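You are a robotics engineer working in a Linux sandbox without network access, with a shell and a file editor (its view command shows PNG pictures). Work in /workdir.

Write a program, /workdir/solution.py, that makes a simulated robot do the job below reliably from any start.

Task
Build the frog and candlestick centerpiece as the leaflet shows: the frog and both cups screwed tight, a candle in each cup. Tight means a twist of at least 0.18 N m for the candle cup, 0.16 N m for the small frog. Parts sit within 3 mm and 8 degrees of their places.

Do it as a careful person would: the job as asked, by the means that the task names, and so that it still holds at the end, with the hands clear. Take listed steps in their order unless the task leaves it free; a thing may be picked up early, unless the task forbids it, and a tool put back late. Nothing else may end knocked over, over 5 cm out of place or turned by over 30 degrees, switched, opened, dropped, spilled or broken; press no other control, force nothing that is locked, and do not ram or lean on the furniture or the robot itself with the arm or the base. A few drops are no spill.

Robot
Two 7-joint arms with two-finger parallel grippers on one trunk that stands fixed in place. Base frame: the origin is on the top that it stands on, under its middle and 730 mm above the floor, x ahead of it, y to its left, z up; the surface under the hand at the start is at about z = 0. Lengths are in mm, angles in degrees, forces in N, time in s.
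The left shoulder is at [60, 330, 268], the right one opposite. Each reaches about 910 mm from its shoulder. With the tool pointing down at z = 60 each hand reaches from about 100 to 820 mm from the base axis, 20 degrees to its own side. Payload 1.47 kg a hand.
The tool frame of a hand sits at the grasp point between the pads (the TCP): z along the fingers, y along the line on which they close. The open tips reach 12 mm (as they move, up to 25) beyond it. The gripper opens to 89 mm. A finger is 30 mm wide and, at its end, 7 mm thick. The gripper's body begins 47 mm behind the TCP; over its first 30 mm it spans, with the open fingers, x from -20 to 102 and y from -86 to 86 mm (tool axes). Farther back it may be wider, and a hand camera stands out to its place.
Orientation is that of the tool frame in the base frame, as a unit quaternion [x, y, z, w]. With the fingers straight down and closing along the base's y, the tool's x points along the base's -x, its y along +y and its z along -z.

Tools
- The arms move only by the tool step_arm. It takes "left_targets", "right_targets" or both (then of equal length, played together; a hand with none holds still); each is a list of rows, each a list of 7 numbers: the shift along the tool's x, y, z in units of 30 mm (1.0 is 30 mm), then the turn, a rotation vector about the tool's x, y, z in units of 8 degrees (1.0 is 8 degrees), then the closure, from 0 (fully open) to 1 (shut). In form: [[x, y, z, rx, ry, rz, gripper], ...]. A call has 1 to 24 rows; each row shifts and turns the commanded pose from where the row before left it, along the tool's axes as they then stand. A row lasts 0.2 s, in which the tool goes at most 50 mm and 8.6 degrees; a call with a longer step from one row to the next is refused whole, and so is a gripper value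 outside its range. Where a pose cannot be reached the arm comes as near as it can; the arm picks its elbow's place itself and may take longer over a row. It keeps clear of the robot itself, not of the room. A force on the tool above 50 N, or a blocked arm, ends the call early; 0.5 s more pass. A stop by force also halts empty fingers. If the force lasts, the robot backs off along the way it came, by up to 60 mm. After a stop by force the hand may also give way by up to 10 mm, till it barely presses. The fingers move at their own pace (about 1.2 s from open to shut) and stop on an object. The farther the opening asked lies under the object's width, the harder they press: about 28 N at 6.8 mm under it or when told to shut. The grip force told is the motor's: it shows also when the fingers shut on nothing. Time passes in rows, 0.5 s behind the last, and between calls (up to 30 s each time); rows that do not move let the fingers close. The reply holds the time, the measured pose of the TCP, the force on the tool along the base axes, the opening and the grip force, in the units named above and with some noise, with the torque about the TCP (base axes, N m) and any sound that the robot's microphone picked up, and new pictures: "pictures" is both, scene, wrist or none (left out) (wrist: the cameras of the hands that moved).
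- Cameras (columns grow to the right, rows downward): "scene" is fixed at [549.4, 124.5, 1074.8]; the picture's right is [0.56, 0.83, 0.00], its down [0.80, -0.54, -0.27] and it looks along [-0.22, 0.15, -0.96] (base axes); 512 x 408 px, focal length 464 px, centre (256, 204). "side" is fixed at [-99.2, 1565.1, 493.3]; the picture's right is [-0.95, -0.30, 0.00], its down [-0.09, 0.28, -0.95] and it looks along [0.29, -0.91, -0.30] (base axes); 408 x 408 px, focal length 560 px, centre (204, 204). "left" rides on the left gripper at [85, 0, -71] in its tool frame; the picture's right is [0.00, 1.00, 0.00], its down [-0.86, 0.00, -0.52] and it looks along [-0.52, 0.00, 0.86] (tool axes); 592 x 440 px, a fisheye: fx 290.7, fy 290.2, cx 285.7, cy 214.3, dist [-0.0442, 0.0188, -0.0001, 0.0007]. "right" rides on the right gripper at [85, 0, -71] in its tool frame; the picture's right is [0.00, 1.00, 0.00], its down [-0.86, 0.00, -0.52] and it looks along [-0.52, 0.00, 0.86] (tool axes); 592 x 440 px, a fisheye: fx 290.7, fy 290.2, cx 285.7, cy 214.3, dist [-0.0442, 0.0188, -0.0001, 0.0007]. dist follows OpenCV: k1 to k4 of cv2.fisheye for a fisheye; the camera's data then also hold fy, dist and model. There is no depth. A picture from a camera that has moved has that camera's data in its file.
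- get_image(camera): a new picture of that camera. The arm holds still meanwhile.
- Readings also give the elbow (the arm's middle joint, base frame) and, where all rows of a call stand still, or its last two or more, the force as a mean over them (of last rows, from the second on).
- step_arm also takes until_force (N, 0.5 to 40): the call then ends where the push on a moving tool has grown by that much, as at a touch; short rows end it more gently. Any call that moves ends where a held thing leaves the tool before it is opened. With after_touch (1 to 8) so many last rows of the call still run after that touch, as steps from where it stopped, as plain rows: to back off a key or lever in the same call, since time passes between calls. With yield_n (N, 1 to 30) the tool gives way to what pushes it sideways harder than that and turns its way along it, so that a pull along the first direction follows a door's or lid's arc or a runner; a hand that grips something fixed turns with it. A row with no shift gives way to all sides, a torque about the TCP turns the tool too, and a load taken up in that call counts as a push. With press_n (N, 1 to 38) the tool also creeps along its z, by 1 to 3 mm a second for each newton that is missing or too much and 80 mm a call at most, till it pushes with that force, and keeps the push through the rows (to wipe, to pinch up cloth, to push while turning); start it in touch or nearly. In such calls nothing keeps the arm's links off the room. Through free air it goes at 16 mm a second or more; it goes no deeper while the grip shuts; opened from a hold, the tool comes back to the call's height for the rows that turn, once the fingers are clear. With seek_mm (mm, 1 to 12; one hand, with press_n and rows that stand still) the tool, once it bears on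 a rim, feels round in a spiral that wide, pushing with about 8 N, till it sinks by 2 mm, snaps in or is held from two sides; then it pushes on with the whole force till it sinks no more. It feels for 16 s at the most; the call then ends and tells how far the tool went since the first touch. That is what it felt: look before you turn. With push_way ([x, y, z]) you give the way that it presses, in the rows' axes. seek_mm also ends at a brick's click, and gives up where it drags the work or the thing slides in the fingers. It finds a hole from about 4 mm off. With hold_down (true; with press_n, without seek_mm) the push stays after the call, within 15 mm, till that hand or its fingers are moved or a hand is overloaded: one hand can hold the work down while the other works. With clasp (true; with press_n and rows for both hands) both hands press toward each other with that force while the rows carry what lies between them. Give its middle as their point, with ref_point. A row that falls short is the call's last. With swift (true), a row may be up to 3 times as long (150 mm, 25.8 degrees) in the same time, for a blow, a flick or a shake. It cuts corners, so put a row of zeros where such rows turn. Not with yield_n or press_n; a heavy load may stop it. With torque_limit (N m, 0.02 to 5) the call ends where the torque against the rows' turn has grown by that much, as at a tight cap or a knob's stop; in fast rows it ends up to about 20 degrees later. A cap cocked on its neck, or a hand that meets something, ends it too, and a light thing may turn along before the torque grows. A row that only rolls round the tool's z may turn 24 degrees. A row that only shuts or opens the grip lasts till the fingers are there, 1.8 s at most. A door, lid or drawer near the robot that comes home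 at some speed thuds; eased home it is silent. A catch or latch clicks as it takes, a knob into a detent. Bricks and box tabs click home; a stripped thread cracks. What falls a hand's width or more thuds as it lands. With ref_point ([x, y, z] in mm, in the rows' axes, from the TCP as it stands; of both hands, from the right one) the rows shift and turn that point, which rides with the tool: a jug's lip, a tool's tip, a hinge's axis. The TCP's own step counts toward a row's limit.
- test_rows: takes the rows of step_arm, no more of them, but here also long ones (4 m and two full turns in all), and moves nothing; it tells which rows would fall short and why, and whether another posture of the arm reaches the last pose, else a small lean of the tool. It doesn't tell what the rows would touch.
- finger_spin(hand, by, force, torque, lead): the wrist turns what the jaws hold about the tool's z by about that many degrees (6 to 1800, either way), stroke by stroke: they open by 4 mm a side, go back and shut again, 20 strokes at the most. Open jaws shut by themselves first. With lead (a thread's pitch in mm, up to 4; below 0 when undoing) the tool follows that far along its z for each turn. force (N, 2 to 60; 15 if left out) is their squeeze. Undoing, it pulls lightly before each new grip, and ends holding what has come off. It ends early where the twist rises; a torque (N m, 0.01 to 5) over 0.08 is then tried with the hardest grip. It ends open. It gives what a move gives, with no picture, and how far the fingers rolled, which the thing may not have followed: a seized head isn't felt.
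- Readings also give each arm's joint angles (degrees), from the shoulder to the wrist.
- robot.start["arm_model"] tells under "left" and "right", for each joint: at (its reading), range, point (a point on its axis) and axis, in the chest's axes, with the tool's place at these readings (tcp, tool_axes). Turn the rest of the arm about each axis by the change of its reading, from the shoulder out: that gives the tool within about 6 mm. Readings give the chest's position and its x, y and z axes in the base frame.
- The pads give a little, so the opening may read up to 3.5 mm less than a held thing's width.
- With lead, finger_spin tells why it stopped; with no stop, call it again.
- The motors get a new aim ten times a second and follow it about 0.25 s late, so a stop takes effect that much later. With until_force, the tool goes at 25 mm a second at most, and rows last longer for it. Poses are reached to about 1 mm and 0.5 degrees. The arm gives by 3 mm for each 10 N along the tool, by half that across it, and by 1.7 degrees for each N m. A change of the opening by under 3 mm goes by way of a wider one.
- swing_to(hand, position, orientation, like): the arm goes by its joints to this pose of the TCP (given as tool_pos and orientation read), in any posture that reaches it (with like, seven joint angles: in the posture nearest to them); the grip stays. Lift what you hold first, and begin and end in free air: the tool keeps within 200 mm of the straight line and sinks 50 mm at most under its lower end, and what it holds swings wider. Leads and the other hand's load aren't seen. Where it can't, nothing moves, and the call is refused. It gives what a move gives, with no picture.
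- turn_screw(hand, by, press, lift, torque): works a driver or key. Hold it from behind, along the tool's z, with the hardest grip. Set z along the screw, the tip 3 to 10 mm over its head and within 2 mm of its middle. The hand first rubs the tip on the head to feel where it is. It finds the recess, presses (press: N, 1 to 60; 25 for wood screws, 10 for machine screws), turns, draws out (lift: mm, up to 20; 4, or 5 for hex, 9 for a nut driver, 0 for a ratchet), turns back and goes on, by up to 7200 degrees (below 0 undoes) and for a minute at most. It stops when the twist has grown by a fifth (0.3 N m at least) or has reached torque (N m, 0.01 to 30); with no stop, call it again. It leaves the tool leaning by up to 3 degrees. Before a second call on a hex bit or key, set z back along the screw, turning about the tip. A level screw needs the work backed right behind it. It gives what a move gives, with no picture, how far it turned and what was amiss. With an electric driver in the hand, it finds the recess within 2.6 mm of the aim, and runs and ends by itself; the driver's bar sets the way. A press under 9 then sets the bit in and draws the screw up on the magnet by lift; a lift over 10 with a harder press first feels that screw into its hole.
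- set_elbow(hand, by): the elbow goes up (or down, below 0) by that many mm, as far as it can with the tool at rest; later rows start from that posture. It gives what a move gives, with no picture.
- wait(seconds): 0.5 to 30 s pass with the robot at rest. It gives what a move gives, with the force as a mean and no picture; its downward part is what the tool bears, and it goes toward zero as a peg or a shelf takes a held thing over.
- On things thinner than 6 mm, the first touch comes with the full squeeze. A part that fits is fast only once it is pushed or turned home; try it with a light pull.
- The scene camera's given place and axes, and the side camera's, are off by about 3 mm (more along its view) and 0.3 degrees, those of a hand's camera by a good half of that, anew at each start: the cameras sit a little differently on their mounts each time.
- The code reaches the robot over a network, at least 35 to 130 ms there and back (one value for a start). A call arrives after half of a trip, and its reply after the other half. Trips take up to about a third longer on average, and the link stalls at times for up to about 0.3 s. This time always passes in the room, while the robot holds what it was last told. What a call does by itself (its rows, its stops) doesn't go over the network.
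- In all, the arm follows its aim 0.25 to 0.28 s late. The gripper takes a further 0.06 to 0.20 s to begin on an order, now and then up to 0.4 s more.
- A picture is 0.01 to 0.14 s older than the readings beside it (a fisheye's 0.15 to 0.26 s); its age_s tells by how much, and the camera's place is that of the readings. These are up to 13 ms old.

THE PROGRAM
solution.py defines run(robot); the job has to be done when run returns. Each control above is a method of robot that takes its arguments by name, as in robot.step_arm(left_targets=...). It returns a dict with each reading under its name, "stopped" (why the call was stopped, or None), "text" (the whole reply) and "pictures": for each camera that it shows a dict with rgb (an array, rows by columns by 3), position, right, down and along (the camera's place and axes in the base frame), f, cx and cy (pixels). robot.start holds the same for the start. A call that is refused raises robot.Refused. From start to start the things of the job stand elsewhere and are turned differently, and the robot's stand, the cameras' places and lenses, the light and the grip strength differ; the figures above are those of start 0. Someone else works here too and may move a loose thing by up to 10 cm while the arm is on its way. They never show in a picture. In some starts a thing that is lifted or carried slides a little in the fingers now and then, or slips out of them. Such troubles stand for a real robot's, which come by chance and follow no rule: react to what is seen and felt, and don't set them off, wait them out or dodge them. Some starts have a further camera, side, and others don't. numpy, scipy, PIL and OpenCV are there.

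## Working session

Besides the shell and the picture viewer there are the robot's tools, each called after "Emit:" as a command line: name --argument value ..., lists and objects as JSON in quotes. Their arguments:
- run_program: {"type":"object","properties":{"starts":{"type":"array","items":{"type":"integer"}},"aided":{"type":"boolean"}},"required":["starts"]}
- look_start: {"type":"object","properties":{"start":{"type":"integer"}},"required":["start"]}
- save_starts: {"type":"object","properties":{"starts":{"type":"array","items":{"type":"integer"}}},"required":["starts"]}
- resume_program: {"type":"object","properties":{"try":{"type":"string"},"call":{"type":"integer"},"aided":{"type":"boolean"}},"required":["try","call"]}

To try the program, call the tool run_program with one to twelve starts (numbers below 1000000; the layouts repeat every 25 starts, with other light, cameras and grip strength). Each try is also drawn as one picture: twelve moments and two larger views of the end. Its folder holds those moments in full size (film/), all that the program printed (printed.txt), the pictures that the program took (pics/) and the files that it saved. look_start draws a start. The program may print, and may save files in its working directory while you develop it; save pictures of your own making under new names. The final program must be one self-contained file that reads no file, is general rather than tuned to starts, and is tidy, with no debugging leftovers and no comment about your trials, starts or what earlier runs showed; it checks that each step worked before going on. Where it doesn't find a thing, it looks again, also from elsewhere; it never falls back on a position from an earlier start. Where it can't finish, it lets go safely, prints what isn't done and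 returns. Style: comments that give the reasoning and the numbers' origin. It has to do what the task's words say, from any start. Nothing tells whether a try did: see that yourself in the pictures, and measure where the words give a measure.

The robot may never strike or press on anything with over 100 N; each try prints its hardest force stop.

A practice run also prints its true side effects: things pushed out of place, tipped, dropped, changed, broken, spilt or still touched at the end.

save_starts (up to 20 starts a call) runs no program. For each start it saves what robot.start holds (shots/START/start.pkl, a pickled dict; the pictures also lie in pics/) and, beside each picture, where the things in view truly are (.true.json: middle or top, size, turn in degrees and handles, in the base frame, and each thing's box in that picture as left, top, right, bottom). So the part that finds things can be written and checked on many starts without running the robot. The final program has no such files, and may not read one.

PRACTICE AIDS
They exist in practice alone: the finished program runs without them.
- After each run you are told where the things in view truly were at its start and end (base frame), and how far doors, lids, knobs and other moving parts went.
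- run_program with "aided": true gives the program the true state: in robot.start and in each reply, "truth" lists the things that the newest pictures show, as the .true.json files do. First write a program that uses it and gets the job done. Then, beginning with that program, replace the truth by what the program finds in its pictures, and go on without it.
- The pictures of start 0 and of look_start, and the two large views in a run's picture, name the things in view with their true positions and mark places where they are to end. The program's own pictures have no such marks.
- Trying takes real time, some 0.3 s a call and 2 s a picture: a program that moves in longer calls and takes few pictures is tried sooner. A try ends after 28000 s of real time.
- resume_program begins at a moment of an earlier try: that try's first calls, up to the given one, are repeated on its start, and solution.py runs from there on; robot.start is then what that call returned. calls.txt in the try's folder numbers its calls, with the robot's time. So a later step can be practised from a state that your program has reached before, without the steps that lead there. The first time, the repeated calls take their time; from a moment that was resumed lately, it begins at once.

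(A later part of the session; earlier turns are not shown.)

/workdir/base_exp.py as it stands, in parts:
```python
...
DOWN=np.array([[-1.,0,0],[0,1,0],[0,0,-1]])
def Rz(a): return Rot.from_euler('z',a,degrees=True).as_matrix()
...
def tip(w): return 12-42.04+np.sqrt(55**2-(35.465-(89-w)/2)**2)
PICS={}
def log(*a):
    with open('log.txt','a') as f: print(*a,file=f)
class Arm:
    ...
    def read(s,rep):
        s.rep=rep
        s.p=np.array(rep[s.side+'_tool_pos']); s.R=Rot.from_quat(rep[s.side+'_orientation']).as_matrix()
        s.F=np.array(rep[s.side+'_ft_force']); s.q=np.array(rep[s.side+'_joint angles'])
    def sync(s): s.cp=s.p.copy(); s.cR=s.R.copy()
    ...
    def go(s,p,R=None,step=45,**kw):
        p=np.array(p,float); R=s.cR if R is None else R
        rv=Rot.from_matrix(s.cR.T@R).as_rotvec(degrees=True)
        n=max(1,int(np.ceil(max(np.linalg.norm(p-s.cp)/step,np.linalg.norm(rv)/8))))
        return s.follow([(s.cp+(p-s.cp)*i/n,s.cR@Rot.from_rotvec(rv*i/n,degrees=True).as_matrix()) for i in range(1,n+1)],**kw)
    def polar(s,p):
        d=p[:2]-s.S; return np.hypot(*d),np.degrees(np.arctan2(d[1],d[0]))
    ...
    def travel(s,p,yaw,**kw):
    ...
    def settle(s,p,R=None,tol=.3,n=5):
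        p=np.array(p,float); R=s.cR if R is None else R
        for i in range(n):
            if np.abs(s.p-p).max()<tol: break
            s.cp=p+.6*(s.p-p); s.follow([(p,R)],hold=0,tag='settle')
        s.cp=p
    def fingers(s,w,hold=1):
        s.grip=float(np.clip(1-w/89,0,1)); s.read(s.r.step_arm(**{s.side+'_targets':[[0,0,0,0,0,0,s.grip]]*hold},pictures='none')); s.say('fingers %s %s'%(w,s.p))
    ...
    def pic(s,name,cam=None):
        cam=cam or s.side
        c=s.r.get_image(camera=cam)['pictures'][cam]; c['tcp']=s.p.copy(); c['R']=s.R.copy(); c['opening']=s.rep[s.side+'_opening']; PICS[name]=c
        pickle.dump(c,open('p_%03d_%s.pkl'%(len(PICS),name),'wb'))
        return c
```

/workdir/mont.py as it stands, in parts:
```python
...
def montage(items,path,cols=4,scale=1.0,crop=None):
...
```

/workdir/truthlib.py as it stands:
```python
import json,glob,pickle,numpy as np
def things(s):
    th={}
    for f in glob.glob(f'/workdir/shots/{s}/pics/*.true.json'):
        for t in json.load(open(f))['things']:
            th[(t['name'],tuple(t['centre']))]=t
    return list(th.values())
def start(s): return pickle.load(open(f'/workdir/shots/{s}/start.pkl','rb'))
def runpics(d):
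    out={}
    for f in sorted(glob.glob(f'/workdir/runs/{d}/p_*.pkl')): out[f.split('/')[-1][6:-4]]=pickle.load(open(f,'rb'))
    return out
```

View /workdir/view/a.png

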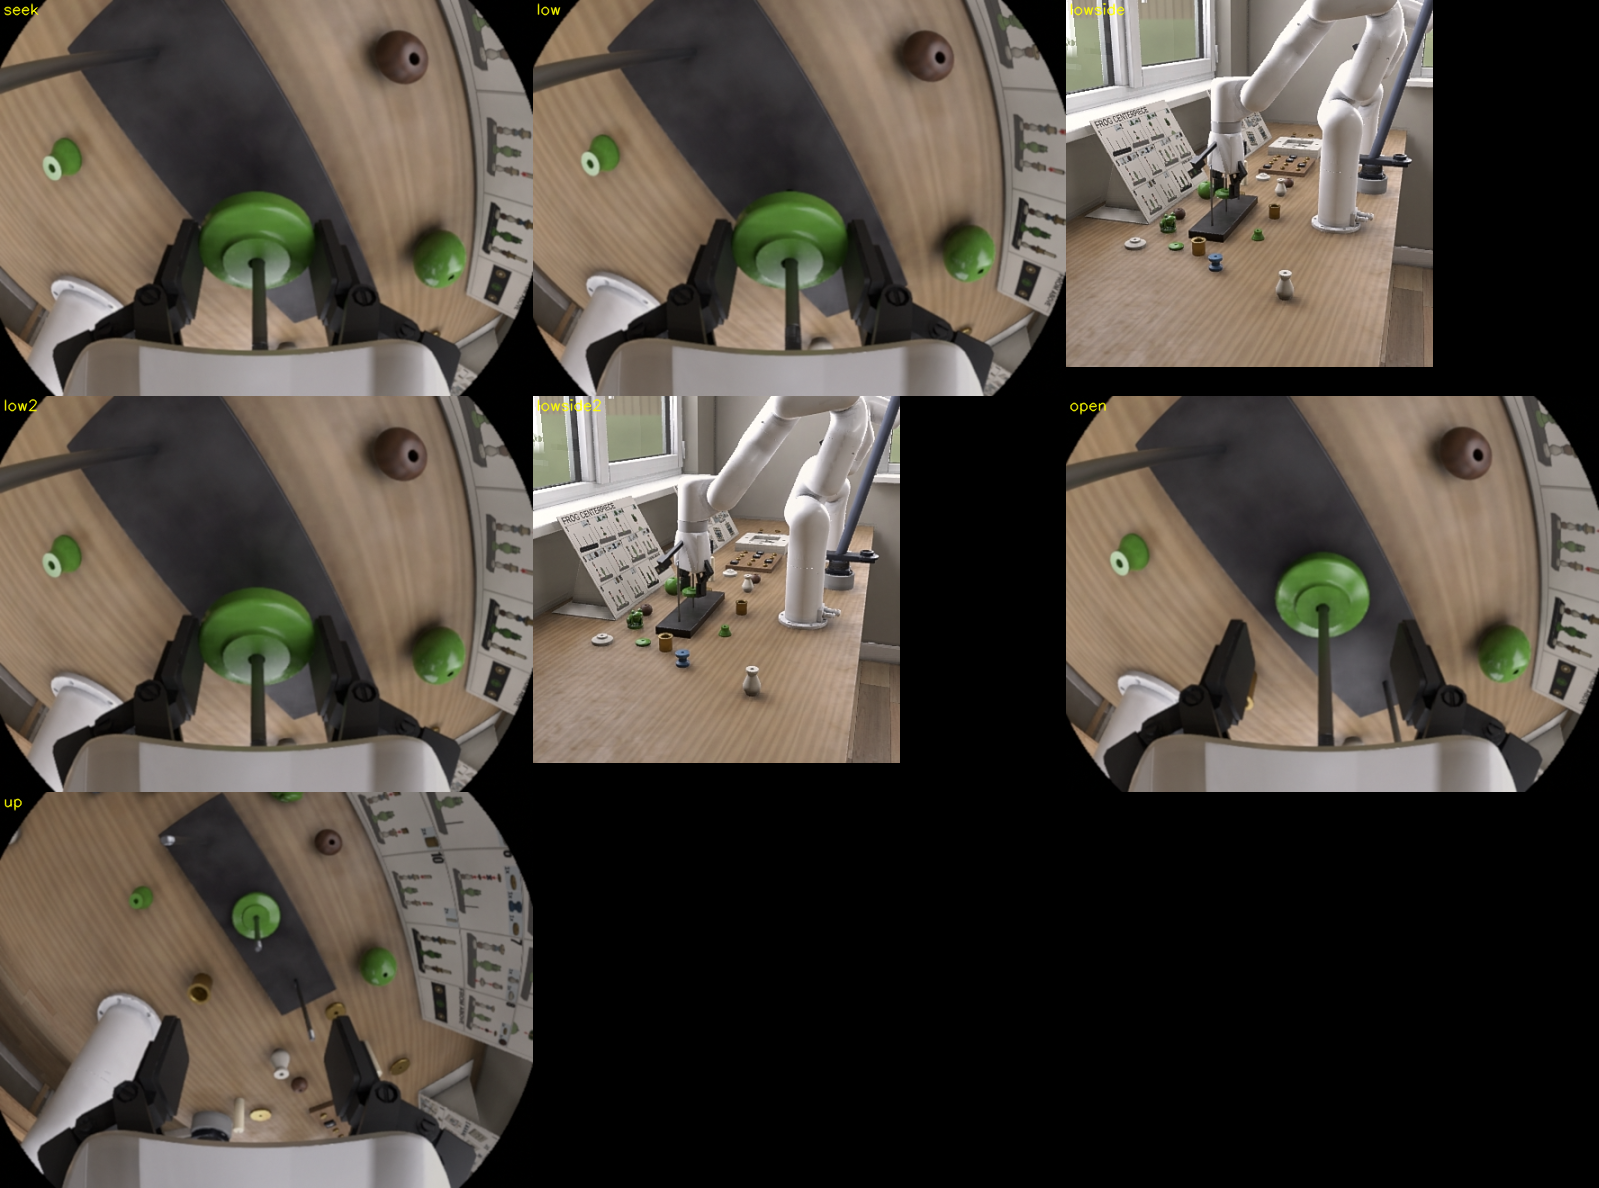

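```bash
cd /workdir; python3 -c "
from truthlib import *; from mont import *; import pickle
P=pickle.load(open('runs/004_start0/pics.pkl','rb'))
for k,v in P.items():
    if k.startswith('g'): print(k,v['position'].round(),v['tcp'].round(),v['opening'],v['along'].round(2))
m=start(0)['arm_model']
for s in ('left','right'): print([ (j['range']) for j in m[s]['joints']] if isinstance(m[s],dict) and 'joints' in m[s] else m[s])
montage([(k,v['rgb']) for k,v in P.items() if k.startswith(('gside','gfront'))],'view/a.png',cols=2,scale=1.3)"
```

```text
g0 [289.  91. 341.] [374.  92. 270.] 88.7 [ 0.51 -0.   -0.86]
gside0 [ 355. -268.  326.] [ 381. -161.  332.] 88.8 [ 0.2   0.94 -0.28]
g0.25 [289.  91. 341.] [374.  92. 270.] 67.0 [ 0.51 -0.   -0.86]
gside0.25 [ 355. -268.  326.] [ 381. -161.  332.] 88.8 [ 0.2   0.94 -0.28]
g0.5 [289.  91. 341.] [374.  92. 270.] 44.9 [ 0.51 -0.   -0.86]
gside0.5 [ 355. -268.  326.] [ 381. -161.  332.] 88.8 [ 0.2   0.94 -0.28]
g0.75 [289.  91. 341.] [374.  92. 270.] 22.1 [ 0.51 -0.   -0.86]
gside0.75 [ 355. -268.  326.] [ 381. -161.  332.] 88.8 [ 0.2   0.94 -0.28]
g1 [289.  91. 341.] [374.  92. 270.] 0.0 [ 0.51 -0.   -0.86]
gside1 [ 355. -268.  326.] [ 381. -161.  332.] 88.8 [ 0.2   0.94 -0.28]
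gfront1 [ 355. -268.  326.] [ 381. -161.  332.] 88.8 [ 0.2   0.94 -0.28]
gfront0.75 [ 355. -268.  326.] [ 381. -161.  332.] 88.8 [ 0.2   0.94 -0.28]
gfront0.5 [ 355. -268.  326.] [ 381. -161.  332.] 88.8 [ 0.2   0.94 -0.28]
gfront0.25 [ 355. -268.  326.] [ 381. -161.  332.] 88.8 [ 0.2   0.94 -0.28]
gfront0 [ 355. -268.  326.] [ 381. -161.  332.] 88.8 [ 0.2   0.94 -0.28]
{'at': [-76.47, -19.54, 45.57, 124.73, 14.79, 69.79, 142.19], 'range': [[-175.0, 175.0], [-116.0, 118.0], [-175.0, 175.0], [-3.0, 181.0], [-175.0, 175.0], [-95.0, 178.0], [-175.0, 175.0]], 'point': [[60.0, 330.0, 0.0], [60.0, 330.0, 0.0], [37.1, 234.7, 276.2], [81.6, 259.6, 288.5], [368.3, 456.9, 240.8], [368.3, 456.9, 240.8], [428.4, 503.4, 143.9]], 'axis': [[0.0, 0.0, -1.0], [-0.9723, 0.2339, 0.0], [0.0782, 0.3251, -0.9424], [-0.5232, 0.8181, 0.2388], [-0.742, -0.5751, 0.3446], [-0.6129, 0.7902, -0.0009], [-0.0013, 0.0001, 1.0]], 'slides': [False, False, False, False, False, False, False], 'tcp': [428.6, 503.4, -5.9], 'tool_axes': [[-1.0, 0.0001, -0.0013], [0.0001, 1.0, -0.0001], [0.0013, -0.0001, -1.0]]}
{'at': [35.11, 12.52, 8.04, 88.57, -1.77, 79.02, -136.7], 'range': [[-175.0, 175.0], [-116.0, 118.0], [-175.0, 175.0], [-3.0, 181.0], [-175.0, 175.0], [-95.0, 178.0], [-175.0, 175.0]], 'point': [[60.0, -330.0, 0.0], [60.0, -330.0, 0.0], [112.0, -293.5, 286.1], [149.2, -258.3, 274.8], [406.3, -19.3, 285.7], [406.3, -19.3, 285.7], [461.7, 32.8, 188.7]], 'axis': [[0.0, 0.0, 1.0], [-0.5751, 0.8181, 0.0], [0.1773, 0.1247, 0.9762], [-0.6812, 0.7315, 0.0303], [0.7145, 0.6733, -0.1903], [-0.6858, 0.7278, -0.0001], [0.0001, 0.0, -1.0]], 'slides': [False, False, False, False, False, False, False], 'tcp': [461.7, 32.8, 38.9], 'tool_axes': [[-1.0, 0.0001, -0.0001], [0.0001, 1.0, 0.0], [0.0001, 0.0, -1.0]]}
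```

View /workdir/view/a.png

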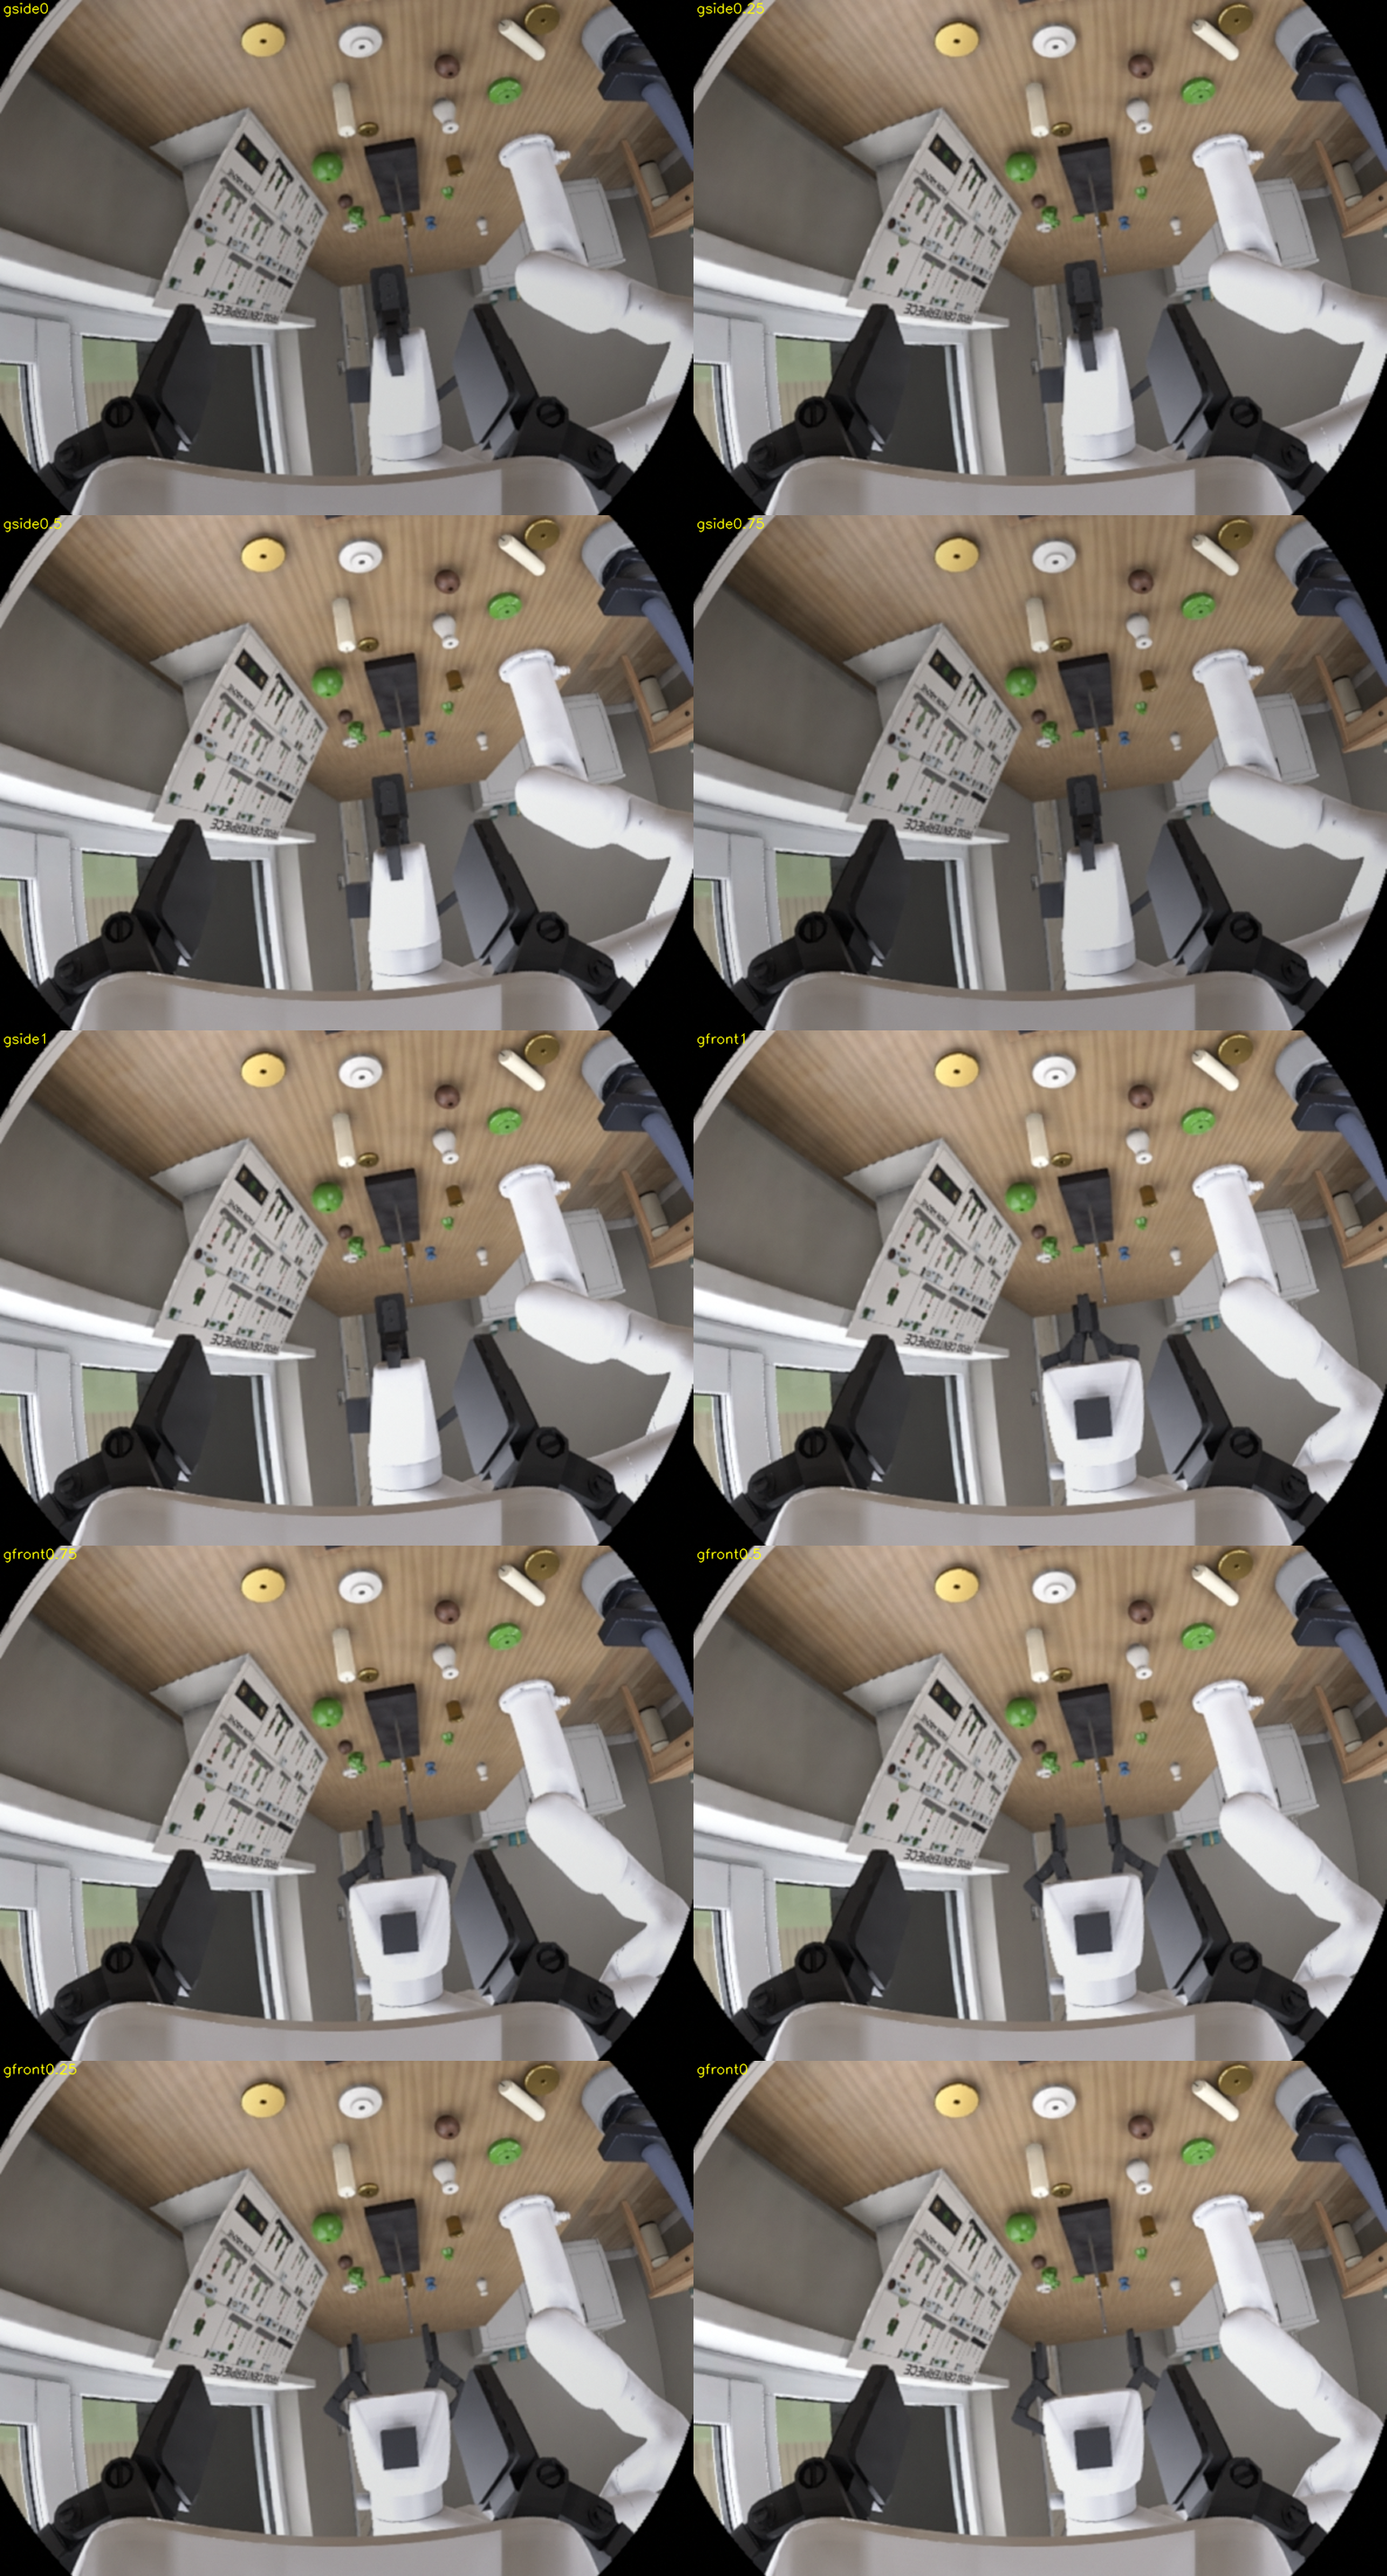

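```bash
cd /workdir; cat > proto_common.py <<'EOF'
def extra(r): return [l[:300] for l in r['text'].split('\n') if not l.startswith(('left_','right_','chest','time_s')) and 'joints allow' not in l]
KIND={'ffoot':(56,17,1.5),'stem':(32,22,1.5),'collar':(36,10,1.5),'ball':(56,50,14),'rfoot':(50,18,1.5),'bead':(34,29,5),'vase':(35,52,6),'ring':(34,9,1.5),'spool':(30,30,1.5),'pan':(50,11,1.5),'cup':(32,34,8),'frog':(42,57,1.5),'candle':(22,88,45)}
W={'stem':('stem',227,479),'collar':('collar',391,592),'ball':('ball',460,238),'frog':('frog',454.8,503.2),'rfootA':('rfoot',486,611),'rfootB':('rfoot',356,-6),'beadA':('bead',465,419),'beadB':('bead',254,52),
 'vaseA':('vase',97,730),'vaseB':('vase',256,144),'ring':('ring',376,180),'spool':('spool',265,661),'panA':('pan',458,-48),'panB':('pan',127,-19),'cupA':('cup',226.4,327.7),'cupB':('cup',329.6,601.6),'candleA':('candle',397,74),'candleB':('candle',121,55)}
RODS={'tall':[342.3,485.7,180,22],'mid':[344.2,380.7,128.5,39],'short':[346.0,275.7,140,22]}
def handpts(w):
    t=tip(w); P=[]
    for s in(-1,1):
        for back,out,xs in((0,7,15),(20,10,15),(40,13,15),(55,18,12),(65,32,8),(75,42,8),(90,40,8)):
            for x in(-xs,0,xs): P+= [(x,s*(w/2+out),t-back)]
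            if back<45: P+=[(x,s*w/2,t-back) for x in (-xs,0,xs)]
        P+=[(x,s*y,-47) for x in(-20,20) for y in(20,36,52)]+[(x,s*y,z) for x,z in((70,-80),(97,-64),(102,-80)) for y in(0,18)]+[(-60,s*22,-105),(45,s*10,-90)]
    return np.array(P,float)
def clearance(p,R,w,skip=None,rod=None):
    P=p+handpts(w)@R.T; best=99
    C=[(x,y,KIND[k][0]/2,KIND[k][1]) for n,(k,x,y) in W.items() if n!=skip]
    for n,(x,y,t,h) in RODS.items():
        if n!=rod: C+=[(x,y,3,t),(x,y,28,h)]
    C+=[(60,330,65,400),(0,0,60,400)]
    for x,y,r,h in C:
        d=np.maximum(np.hypot(P[:,0]-x,P[:,1]-y)-r,P[:,2]-h); best=min(best,d.min())
    best=min(best,np.maximum(np.maximum(np.abs(P[:,0]-345)-48,np.abs(P[:,1]-381)-152),P[:,2]-22).min())
    best=min(best,np.maximum((523-P[:,0])*.866+P[:,2]*.5,np.abs(P[:,1]-260)-215).min())
    return best
def choose(A,p,w,skip=None,rod=None,rng=120):
    az=A.polar(np.array(p))[1]
    sc=[(min(clearance(np.array(p),Rz(az+180+t)@DOWN,w,skip,rod),18)-abs(t)/60,t) for t in range(-rng,rng+1,10)]
    s,t=max(sc); log('choose',skip,rod,round(s,1),t); return az+180+t
HIGH=270
def pick(A,name):
    k,x,y=W[name]; d,h,zt=KIND[k]; z=zt+tip(d); w=min(89,d+16)
    yaw=choose(A,[x,y,z],w,skip=name)
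    A.grip=1-w/89
    A.travel([x,y,HIGH],yaw); A.go([x,y,h+50],hold=1); A.pic(name+'_over')
    A.go([x,y,z+5],step=15); A.settle([x,y,z],tol=.5,n=3); A.pic(name+'_at')
    A.fingers(0); hang=A.p[2]; A.go([x,y,z+30],step=15); A.go([x,y,HIGH]); A.pic(name+'_held'); del W[name]
    return k,hang
def thread(A,k,hang,rod):
    x,y,t,h=RODS[rod]; d=KIND[k][0]
    zlow=max(t-47+4,h+hang)
    yaw=choose(A,[x,y,zlow],d+12,rod=rod)
    A.travel([x,y,HIGH],yaw); A.go([x,y,t+hang+8]); A.settle([x,y,t+hang+4],tol=.5,n=3); A.pic(k+'_on'+rod)
    A.go([x,y,t+hang-8],step=3,until_force=3)
    if A.rep['stopped']:
        log('touch at',A.p[2]-hang)
        r=A.r.step_arm(**{A.side+'_targets':[[0,0,0,0,0,0,1]]*3},press_n=5,seek_mm=5,pictures='none'); A.read(r); A.sync(); log('seek',r['time_s'],A.p,'bottom',A.p[2]-hang,extra(r))
    else:
        A.go([x,y,zlow-1],step=5,until_force=4); log('direct',A.p,'bottom',A.p[2]-hang)
    A.pic(k+'_low'+rod)
    RODS[rod][3]+=KIND[k][1]
def release(A,k,rod):
    A.fingers(min(89,KIND[k][0]+12)); log('release',extra(A.rep)); A.go(A.cp+[0,0,20],step=10); A.go([*A.cp[:2],HIGH],step=30); A.pic(k+'_done'+rod)
EOF
cat base_exp.py proto_common.py > solution.py; cat >> solution.py <<'EOF'
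def run(robot):
    L=Arm(robot,'left')
    for n,rod in (('stem','mid'),('collar','mid'),('ball','mid')):
        k,hang=pick(L,n); thread(L,k,hang,rod); release(L,k,rod)
    # frog views
    for yaw in (120,180,240,300):
        x,y=W['frog'][1:]; L.travel([x,y,110],yaw); L.go(L.cp,hold=1); L.pic('frog%d'%yaw)
    L.go([*L.cp[:2],HIGH])
EOF
```

```text
(no output)
```

Emit:
resume_program --try "008_start0" --call 105

```text
start 0: the program ran to its end; ended at 183 s after 88 calls; force stops 0; side effects: none; picture: runs/009_start0/film.png
truly, at the start (base frame, mm): three-rod base middle [345.0, 381.0, 90.0], turned -89.0 degrees; round foot middle [486.0, 611.0, 9.0], turned -21.0 degrees; ball bead middle [254.0, 52.0, 15.0], turned -145.0 degrees; vase spindle middle [97.0, 730.0, 26.0], turned -47.0 degrees; spacer ring middle [376.0, 180.0, 5.0], turned 165.0 degrees; spool spindle middle [265.0, 661.0, 15.0], turned 180.0 degrees; drip pan middle [458.0, -48.0, 6.0], turned -61.0 degrees; finial foot middle [155.0, 126.0, 9.0], turned 28.0 degrees; tapered stem middle [227.0, 479.0, 11.0], turned 47.0 degrees; finial collar middle [391.0, 592.0, 5.0], turned 175.0 degrees; finial ball middle [460.0, 238.0, 25.0], turned 100.0 degrees; round foot middle [356.0, -6.0, 9.0], turned -115.0 degrees; vase spindle middle [256.0, 144.0, 26.0], turned -159.0 degrees; ball bead middle [465.0, 419.0, 15.0], turned 72.0 degrees; drip pan middle [127.0, -19.0, 6.0], turned 166.0 degrees; short candle middle [397.0, 74.0, 44.0], turned -28.0 degrees
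truly, at the end (base frame, mm): three-rod base middle [345.0, 381.0, 90.0], turned -89.0 degrees; round foot middle [486.0, 611.0, 9.0], turned -21.0 degrees; ball bead middle [254.0, 52.0, 15.0], turned -145.0 degrees; vase spindle middle [97.0, 730.0, 26.0], turned -47.0 degrees; spacer ring middle [376.0, 180.0, 5.0], turned 165.0 degrees; spool spindle middle [265.0, 661.0, 15.0], turned 180.0 degrees; drip pan middle [458.0, -48.0, 6.0], turned -61.0 degrees; finial foot middle [344.0, 381.0, 31.0], turned 154.0 degrees; tapered stem middle [345.0, 380.0, 50.0], turned 14.0 degrees; finial collar middle [411.0, 647.0, 5.0], turned -174.0 degrees; finial ball middle [344.0, 381.0, 86.0], turned 123.0 degrees; round foot middle [356.0, -6.0, 9.0], turned -115.0 degrees; vase spindle middle [256.0, 144.0, 26.0], turned -159.0 degrees; ball bead middle [465.0, 419.0, 15.0], turned 72.0 degrees; drip pan middle [127.0, -19.0, 6.0], turned 166.0 degrees; short candle middle [397.0, 74.0, 44.0], turned -28.0 degrees
```

```bash
cd /workdir; grep -v settle runs/009_start0/log.txt | cut -c1-260 | sed 's/real [0-9.]* //'; python3 -c "
from truthlib import *; from mont import *
P=runpics('009_start0')
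montage([(k,v['rgb']) for k,v in P.items()],'view/a.png',cols=5,scale=.62)"
```

```text
choose stem None 18.0 0
l travel [227. 479. 270.] err [1.3 2.3 1. ] [-0.2  0.3 -0.1] t 66.3 F [-0.6, -0.5, 0.6] T [-0.05, -0.02, 0.03] op 48.3 0.2 q [-13 150  12] 
l go [227. 479.  72.] err [ 1.8  1.3 -4. ] [-0.   0.1 -0.2] t 68.1 F [-0.5, -0.5, 0.2] T [0.0, 0.01, -0.03] op 48.3 0.0 q [-21 176  13] 
l go [227. 479.  31.] err [ 1.   0.3 -3.3] [ 0.   0.  -0.2] t 69.5 F [-0.3, -0.3, 0.5] T [0.03, 0.0, 0.02] op 48.3 0.1 q [-23 178  13] 
l fingers 0 [227.9 480.3  30.8] t 73.5 F [-1.3, -1.6, 10.7] T [-0.05, 0.03, -0.04] op 26.6 28.2 q [-23 178  13] 
l go [227. 479.  56.] err [-0.7  1.2 -0. ] [ 0.   0.3 -0.2] t 74.5 F [-0.2, 0.4, 1.1] T [0.0, 0.01, -0.01] op 21.3 27.8 q [-21 177  13] 
l go [227. 479. 270.] err [ 0.6  1.1 -1.6] [-0.   0.1 -0.2] t 76.1 F [0.7, 0.3, 0.1] T [-0.03, 0.02, -0.05] op 21.3 27.7 q [-13 151  12] 
choose None mid 18.0 0
l travel [344.2 380.7 270. ] err [-0.4  1.5 -0.9] [-0.   0.1  0.2] t 77.7 F [-0.6, 0.2, -0.3] T [-0.03, -0.05, 0.0] op 21.3 27.5 q [ -4 143   2] 
l go [344.2 380.7 167.3] err [-0.4 -1.   1.4] [-0.1  0.2  0.1] t 78.9 F [-0.4, 0.0, 0.9] T [-0.01, -0.01, -0.02] op 21.3 27.7 q [ -5 157   3] 
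l go [344.2 380.7 151.3] err [0.9 0.3 0.4] [-0.1  0.3  0.1] t 82.8 F [3.5, 0.6, 1.2] T [-0.03, -0.09, -0.03] op 20.9 27.6 q [ -5 159   3] 
l go [344.2 380.7  84.5] err [ 0.9  0.7 54.9] [-0.3  0.4  0.2] t 84.3 F [4.9, -1.8, -0.9] T [-0.02, -0.09, -0.01] op 20.9 28.4 q [ -6 160   2] ["stopped in row 5 (left hand): the force on the tool changed by as much as was asked; the commanded pose no
direct [345.1 381.4 139.4] bottom 108.60000000000001
l fingers 44 [345.2 381.3 139.3] t 86.2 F [-0.6, -0.2, 0.4] T [0.0, 0.0, 0.0] op 43.8 0.1 q [ -6 160   2] 
release []
l go [345.1 381.4 159.4] err [-0.5  0.   0.6] [ 0.1 -0.1  0. ] t 87.2 F [-0.3, 0.5, 0.1] T [0.0, 0.0, -0.01] op 43.8 0.2 q [ -5 158   2] 
l go [345.1 381.4 270. ] err [ 2.  -0.1  1.2] [ 0.1 -0.3 -0.1] t 88.6 F [-0.6, 0.5, 0.7] T [-0.03, 0.05, -0.01] op 43.8 0.1 q [ -4 142   2] 
choose collar None 17.8 -10
l travel [391. 592. 270.] err [ 0.1  1.2 -2.3] [ 0.4 -0.4 -0.1] t 91.3 F [-0.2, 0.0, -0.2] T [0.0, 0.01, -0.01] op 52.2 0.1 q [-21 121  -6] 
l go [391. 592.  60.] err [-3.7 -3.5 -4.1] [ 0.4 -0.4 -0.1] t 93.1 F [-0.9, 0.2, 0.5] T [0.02, 0.0, 0.01] op 52.2 0.1 q [-21 140 -13] 
l go [391.  592.   30.7] err [-2.7 -1.8 -1.4] [ 0.4 -0.4 -0.1] t 95.0 F [0.4, 0.3, -0.7] T [0.0, 0.02, -0.04] op 52.2 0.1 q [-20 139 -16] 
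l fingers 0 [391.1 592.5  26.5] t 99.1 F [0.4, -0.3, -0.1] T [-0.01, 0.0, -0.04] op 0.0 22.2 q [-20 139 -16] 
l go [391.  592.   55.7] err [ 0.6 -1.6  0.5] [ 0.4 -0.4 -0.1] t 100.1 F [0.1, 0.0, 0.0] T [0.0, 0.01, -0.04] op 0.0 22.8 q [-21 139 -13] 
l go [391. 592. 270.] err [ 2.5  2.3 -0.7] [ 0.4 -0.2 -0.1] t 101.7 F [0.1, 0.5, 0.6] T [0.02, 0.0, 0.03] op 0.0 23.0 q [-21 120  -6] 
choose None mid 18.0 0
l travel [344.2 380.7 270. ] err [ 0.8 -1.3 -2. ] [ 0.5 -0.2 -0.2] t 103.7 F [-0.3, -0.3, 0.1] T [-0.02, 0.0, 0.02] op 0.0 22.8 q [ -4 143   4] 
l go [344.2 380.7 163. ] err [2.8 0.9 0.2] [ 0.5 -0.5 -0.2] t 104.9 F [0.9, 0.1, -0.8] T [0.0, 0.02, 0.01] op 0.0 23.0 q [ -5 156   3] 
l go [344.2 380.7 147. ] err [-0.3 -1.5  6.7] [ 0.5 -0.3 -0.3] t 108.8 F [-0.5, 0.2, 0.5] T [-0.01, 0.0, 0.0] op 0.0 22.4 q [ -5 158   4] ["stopped in row 4 (left hand): the force on the tool changed by as much as was asked; the commanded pose now lie
touch at 127.19999999999999
seek 126.0 [344.  377.5 153.8] bottom 127.30000000000001 ['the left tool went since the first touch: [-0.4, -2.2, 0.0]']
l fingers 48 [343.9 377.3 153.7] t 128.1 F [0.0, 0.1, -0.6] T [-0.01, 0.0, 0.0] op 47.7 0.1 q [ -5 158   4] 
release []
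l go [344.  377.5 173.8] err [-1.2 -1.3 -1.6] [-0.1 -0.   0. ] t 129.1 F [0.7, 0.2, 0.4] T [-0.04, 0.01, 0.02] op 47.7 0.0 q [ -4 156   4] 
l go [344.  377.5 270. ] err [-1.2 -0.6 -1.7] [ 0.  -0.1  0. ] t 130.6 F [0.4, -0.3, 0.0] T [0.02, 0.03, 0.02] op 47.7 0.1 q [ -4 143   4] 
choose ball None 18.0 0
l travel [460. 238. 270.] err [-1.7 -1.6 -1.7] [-0.3 -0.2  0. ] t 133.1 F [-0.2, 0.4, -0.8] T [0.05, -0.04, 0.02] op 71.6 0.0 q [  6 124  -1] 
l go [460. 238. 100.] err [-0.9 -1.2 -3.1] [-0.1 -0.2  0. ] t 135.5 F [0.3, -1.3, -0.2] T [-0.01, 0.01, 0.01] op 71.6 0.1 q [  6 140   0] 
l go [460.  238.   40.6] err [ 0.1 -0.8 -3.2] [-0.3 -0.3  0. ] t 137.0 F [-0.9, -0.6, 0.2] T [0.01, 0.01, -0.01] op 71.6 0.0 q [  6 141   1] 
l fingers 0 [459.6 238.2  36.5] t 141.4 F [0.1, -0.5, -0.7] T [-0.03, 0.03, -0.02] op 55.5 27.4 q [  6 141   1] 
l go [460.  238.   65.6] err [-0.5  0.7  0.2] [-0.3 -0.2  0. ] t 142.4 F [-0.1, -0.6, -1.6] T [0.01, 0.03, 0.01] op 55.5 27.7 q [  6 141   0] 
l go [460. 238. 270.] err [-1.9 -0.9  1.1] [-0.3 -0.3  0. ] t 144.2 F [0.5, 0.5, -0.7] T [-0.01, 0.0, 0.01] op 55.5 28.2 q [  6 123  -1] 
choose None mid 18.0 0
l travel [344.2 380.7 270. ] err [1.  3.  1.4] [ 0.  -0.3  0.1] t 145.9 F [0.1, -0.2, -0.2] T [0.03, 0.01, 0.0] op 55.5 27.9 q [ -4 142   2] 
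l go [344.2 380.7 173. ] err [-2.   0.8  2.2] [ 0.1 -0.3  0.2] t 147.1 F [-0.2, 0.6, -1.1] T [0.02, -0.02, -0.02] op 55.5 27.9 q [ -5 156   2] 
l go [344.2 380.7 157. ] err [1.3 0.3 6.8] [ 0.  -0.3  0.2] t 150.9 F [-0.5, -0.1, 0.4] T [-0.04, -0.04, -0.04] op 55.5 27.7 q [ -5 157   2] ["stopped in row 4 (left hand): the force on the tool changed by as much as was asked; the commanded pose now 
touch at 127.30000000000001
seek 163.5 [343.5 381.4  97.2] bottom 60.7 ['the left tool went since the first touch: [-1.3, 0.8, 0.0]', 'stopped in row 3 (left hand): it sank and bears again, or is held from two sides; the commanded pose is now the measured one']
l fingers 68 [343.4 381.4  97.1] t 164.8 F [0.6, -0.1, 0.4] T [0.02, 0.0, 0.03] op 68.3 0.0 q [ -6 163   2] 
release []
l go [343.5 381.4 117.2] err [-0.9  0.2 -0.5] [-0.   0.1  0. ] t 165.8 F [-0.5, -0.2, -1.0] T [0.02, -0.01, -0.03] op 68.3 0.0 q [ -6 162   2] 
l go [343.5 381.4 270. ] err [0.2 0.8 0.1] [-0.   0.1  0. ] t 167.6 F [0.6, 0.4, 0.2] T [-0.01, 0.04, -0.02] op 68.3 0.2 q [ -4 143   2] 
l travel [454.8 503.2 110. ] err [ 0.8  1.1 -0.4] [-0.1 -0.1  0.3] t 170.1 F [0.4, 0.5, 0.9] T [-0.04, 0.03, -0.02] op 68.3 0.1 q [-26 134 -86] 
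l go [454.8 503.2 110. ] err [0.5 0.6 0. ] [-0.1 -0.1  0. ] t 171.1 F [0.1, -0.1, 0.4] T [-0.02, -0.01, 0.02] op 68.3 0.1 q [-26 135 -85] 
l travel [454.8 503.2 110. ] err [-0.3  0.4 -0.4] [-0.  -0.2 -0.2] t 173.4 F [0.1, -1.0, 0.3] T [0.0, 0.03, 0.0] op 68.3 0.0 q [-27 135 -25] 
l go [454.8 503.2 110. ] err [-0.8  0.2 -0.2] [-0.  -0.1 -0. ] t 174.4 F [-0.5, 0.0, -0.7] T [0.01, 0.04, 0.01] op 68.3 0.0 q [-27 135 -25] 
l travel [454.8 503.2 110. ] err [1.6 0.6 0.4] [-0.1  0.2 -0.2] t 176.7 F [0.3, -0.1, 0.0] T [-0.01, 0.0, 0.0] op 68.3 0.0 q [-28 135  35] 
l go [454.8 503.2 110. ] err [1.4 0.6 0.3] [-0.1  0.2 -0. ] t 177.7 F [-0.2, 0.1, 0.2] T [-0.03, -0.02, 0.0] op 68.3 0.1 q [-28 135  34] 
l travel [454.8 503.2 110. ] err [0.1 0.  0.1] [-0.1  0.2  0.1] t 180.0 F [0.3, 0.0, -0.3] T [-0.02, 0.01, 0.0] op 68.3 0.0 q [-30 135  95] 
l go [454.8 503.2 110. ] err [ 0.2 -0.1  0.2] [-0.1  0.2  0.2] t 181.0 F [0.1, 0.6, 0.2] T [-0.02, 0.02, -0.02] op 68.3 0.0 q [-30 135  95] 
l go [454.8 503.2 270. ] err [-0.2 -1.  -0.5] [-0.3  0.2  0.2] t 182.5 F [-1.0, 0.1, 0.0] T [0.01, 0.0, 0.0] op 68.3 0.1 q [-27 120 101] 
```

View /workdir/view/a.png

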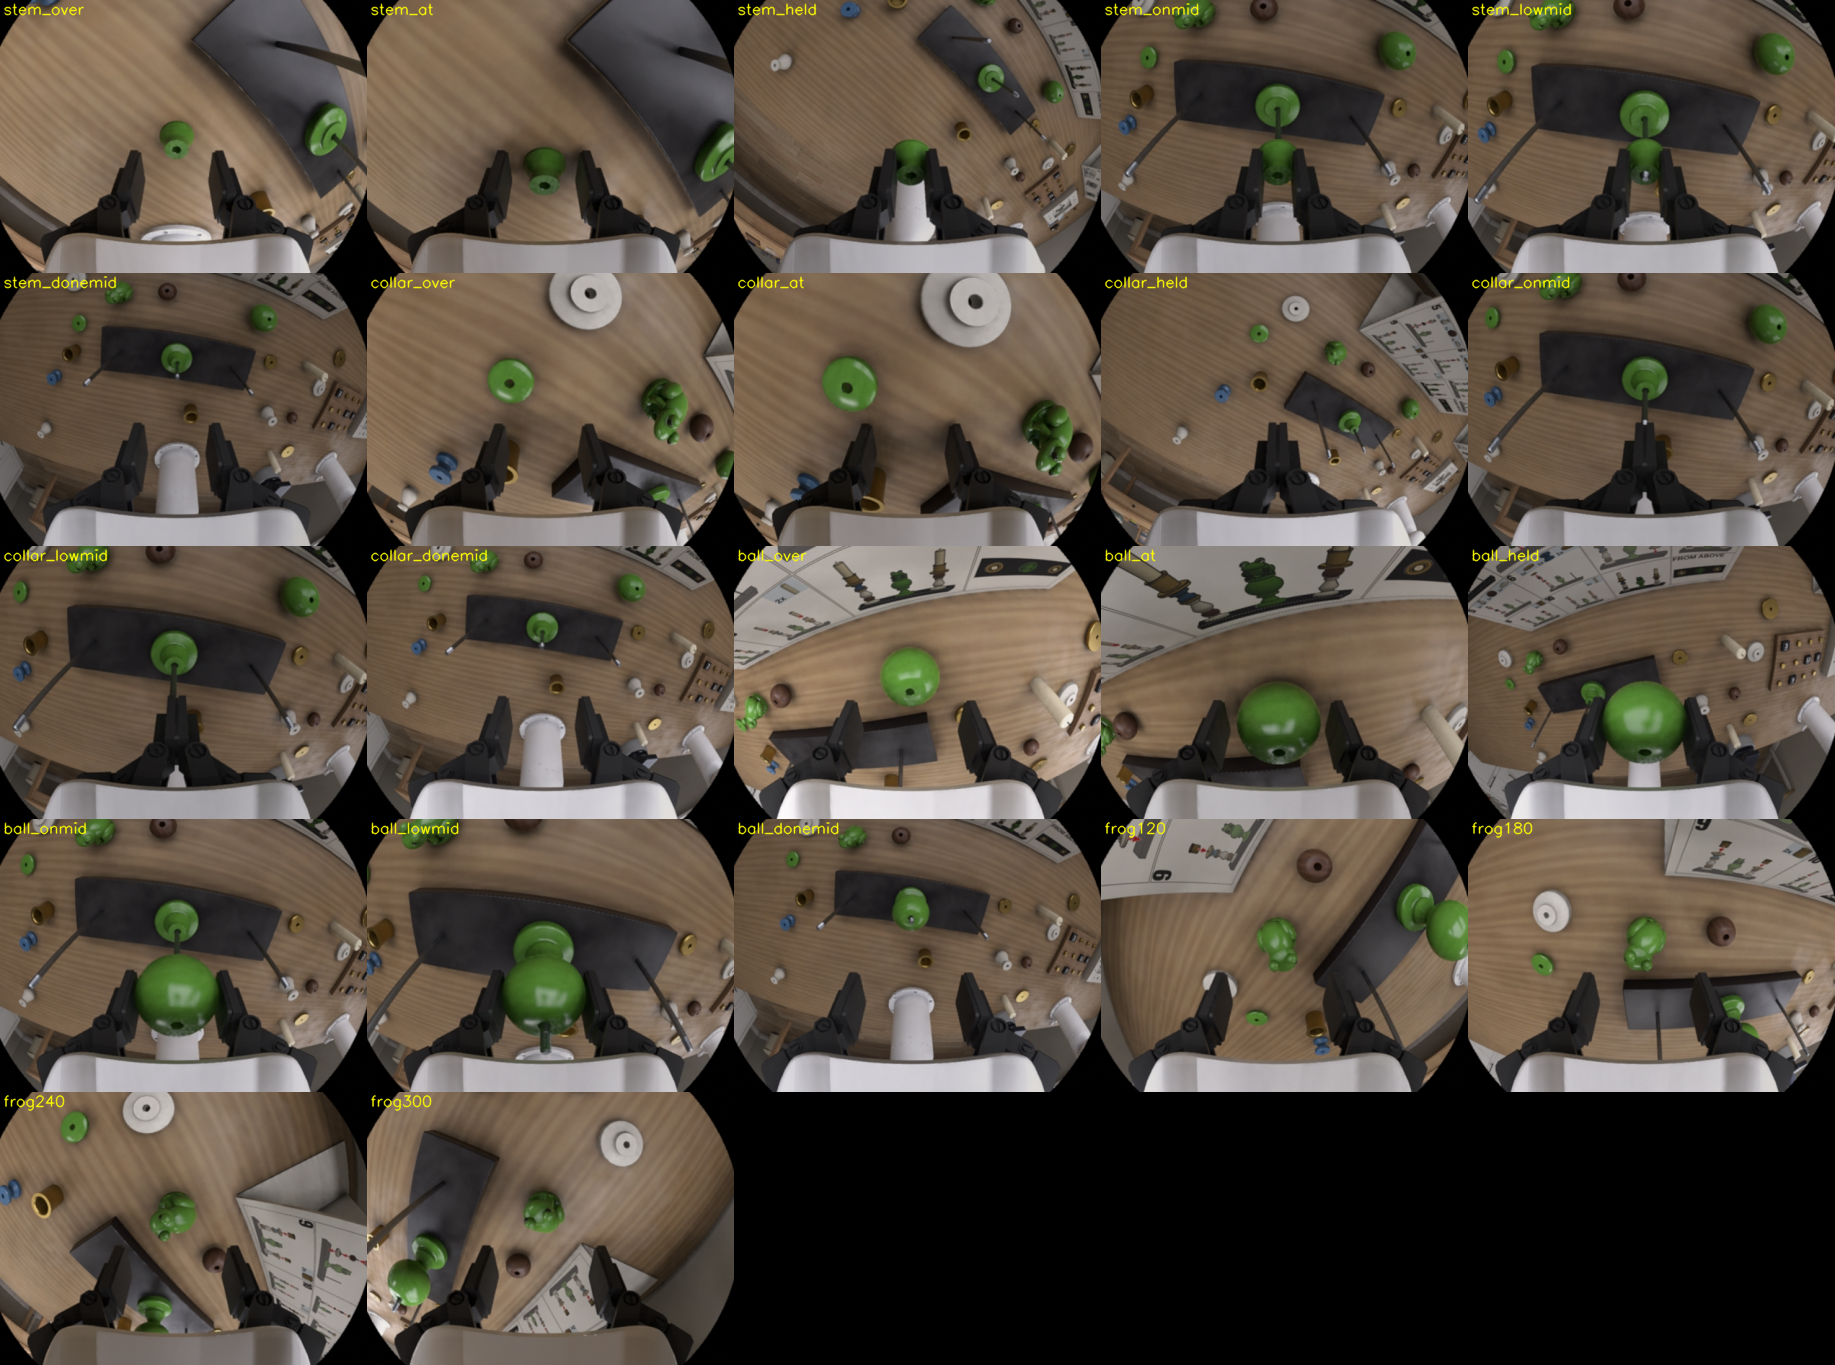

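```bash
cd /workdir; sed -n '124,134p' runs/009_start0/calls.txt; cat > /tmp/e.py <<'EOF'
import re
s=open('/workdir/proto_common.py').read()
s=s.replace("A.go([x,y,zlow-1],step=5,until_force=4); log('direct',A.p,'bottom',A.p[2]-hang)","A.go([x,y,zlow+1],step=6,until_force=8,yield_n=1.5); A.sync(); log('direct',A.p,'bottom',A.p[2]-hang)")
open('/workdir/proto_common.py','w').write(s)
EOF
python3 /tmp/e.py; cat base_exp.py proto_common.py > solution.py; cat >> solution.py <<'EOF'
def run(robot):
    L=Arm(robot,'left'); del W['stem']; RODS['mid'][3]=61; RODS['mid'][2]=128; W['collar']=('collar',411,647)
    L.go([*L.cp[:2],HIGH])
    for n,rod in (('collar','mid'),('ball','mid')):
        k,hang=pick(L,n); thread(L,k,hang,rod); release(L,k,rod)
    x,y=W['frog'][1:]; z=1.5+tip(42)
    L.grip=1-66/89
    for yaw in (180,270,180):
        L.travel([x,y,110],yaw); L.go([x,y,z+5],step=15); L.settle([x,y,z],tol=.5,n=3); L.pic('frog_at%d'%yaw); L.fingers(0); L.pic('frog_grip%d'%yaw)
        if yaw==270 or len(PICS)<20:
            L.fingers(60); L.go([x,y,110],step=20)
    L.go([x,y,HIGH],step=30); L.pic('frog_held')
EOF
```

```text
124 82.8 s step_arm
125 84.3 s step_arm
126 84.4 s get_image
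127 86.2 s step_arm
128 87.2 s step_arm
129 88.6 s step_arm
130 88.7 s get_image
131 91.3 s step_arm
132 93.1 s step_arm
133 93.2 s get_image
134 95.0 s step_arm
```

```bash
cd /workdir; python3 - <<'EOF'
s=open('solution.py').read()
s=s.replace("for yaw in (180,270,180):","for i,yaw in enumerate((180,270,180)):").replace("if yaw==270 or len(PICS)<20:","if i<2:").replace("'frog_at%d'%yaw","'frog_at%d'%i").replace("'frog_grip%d'%yaw","'frog_grip%d'%i")
open('solution.py','w').write(s)
EOF
```

```text
(no output)
```

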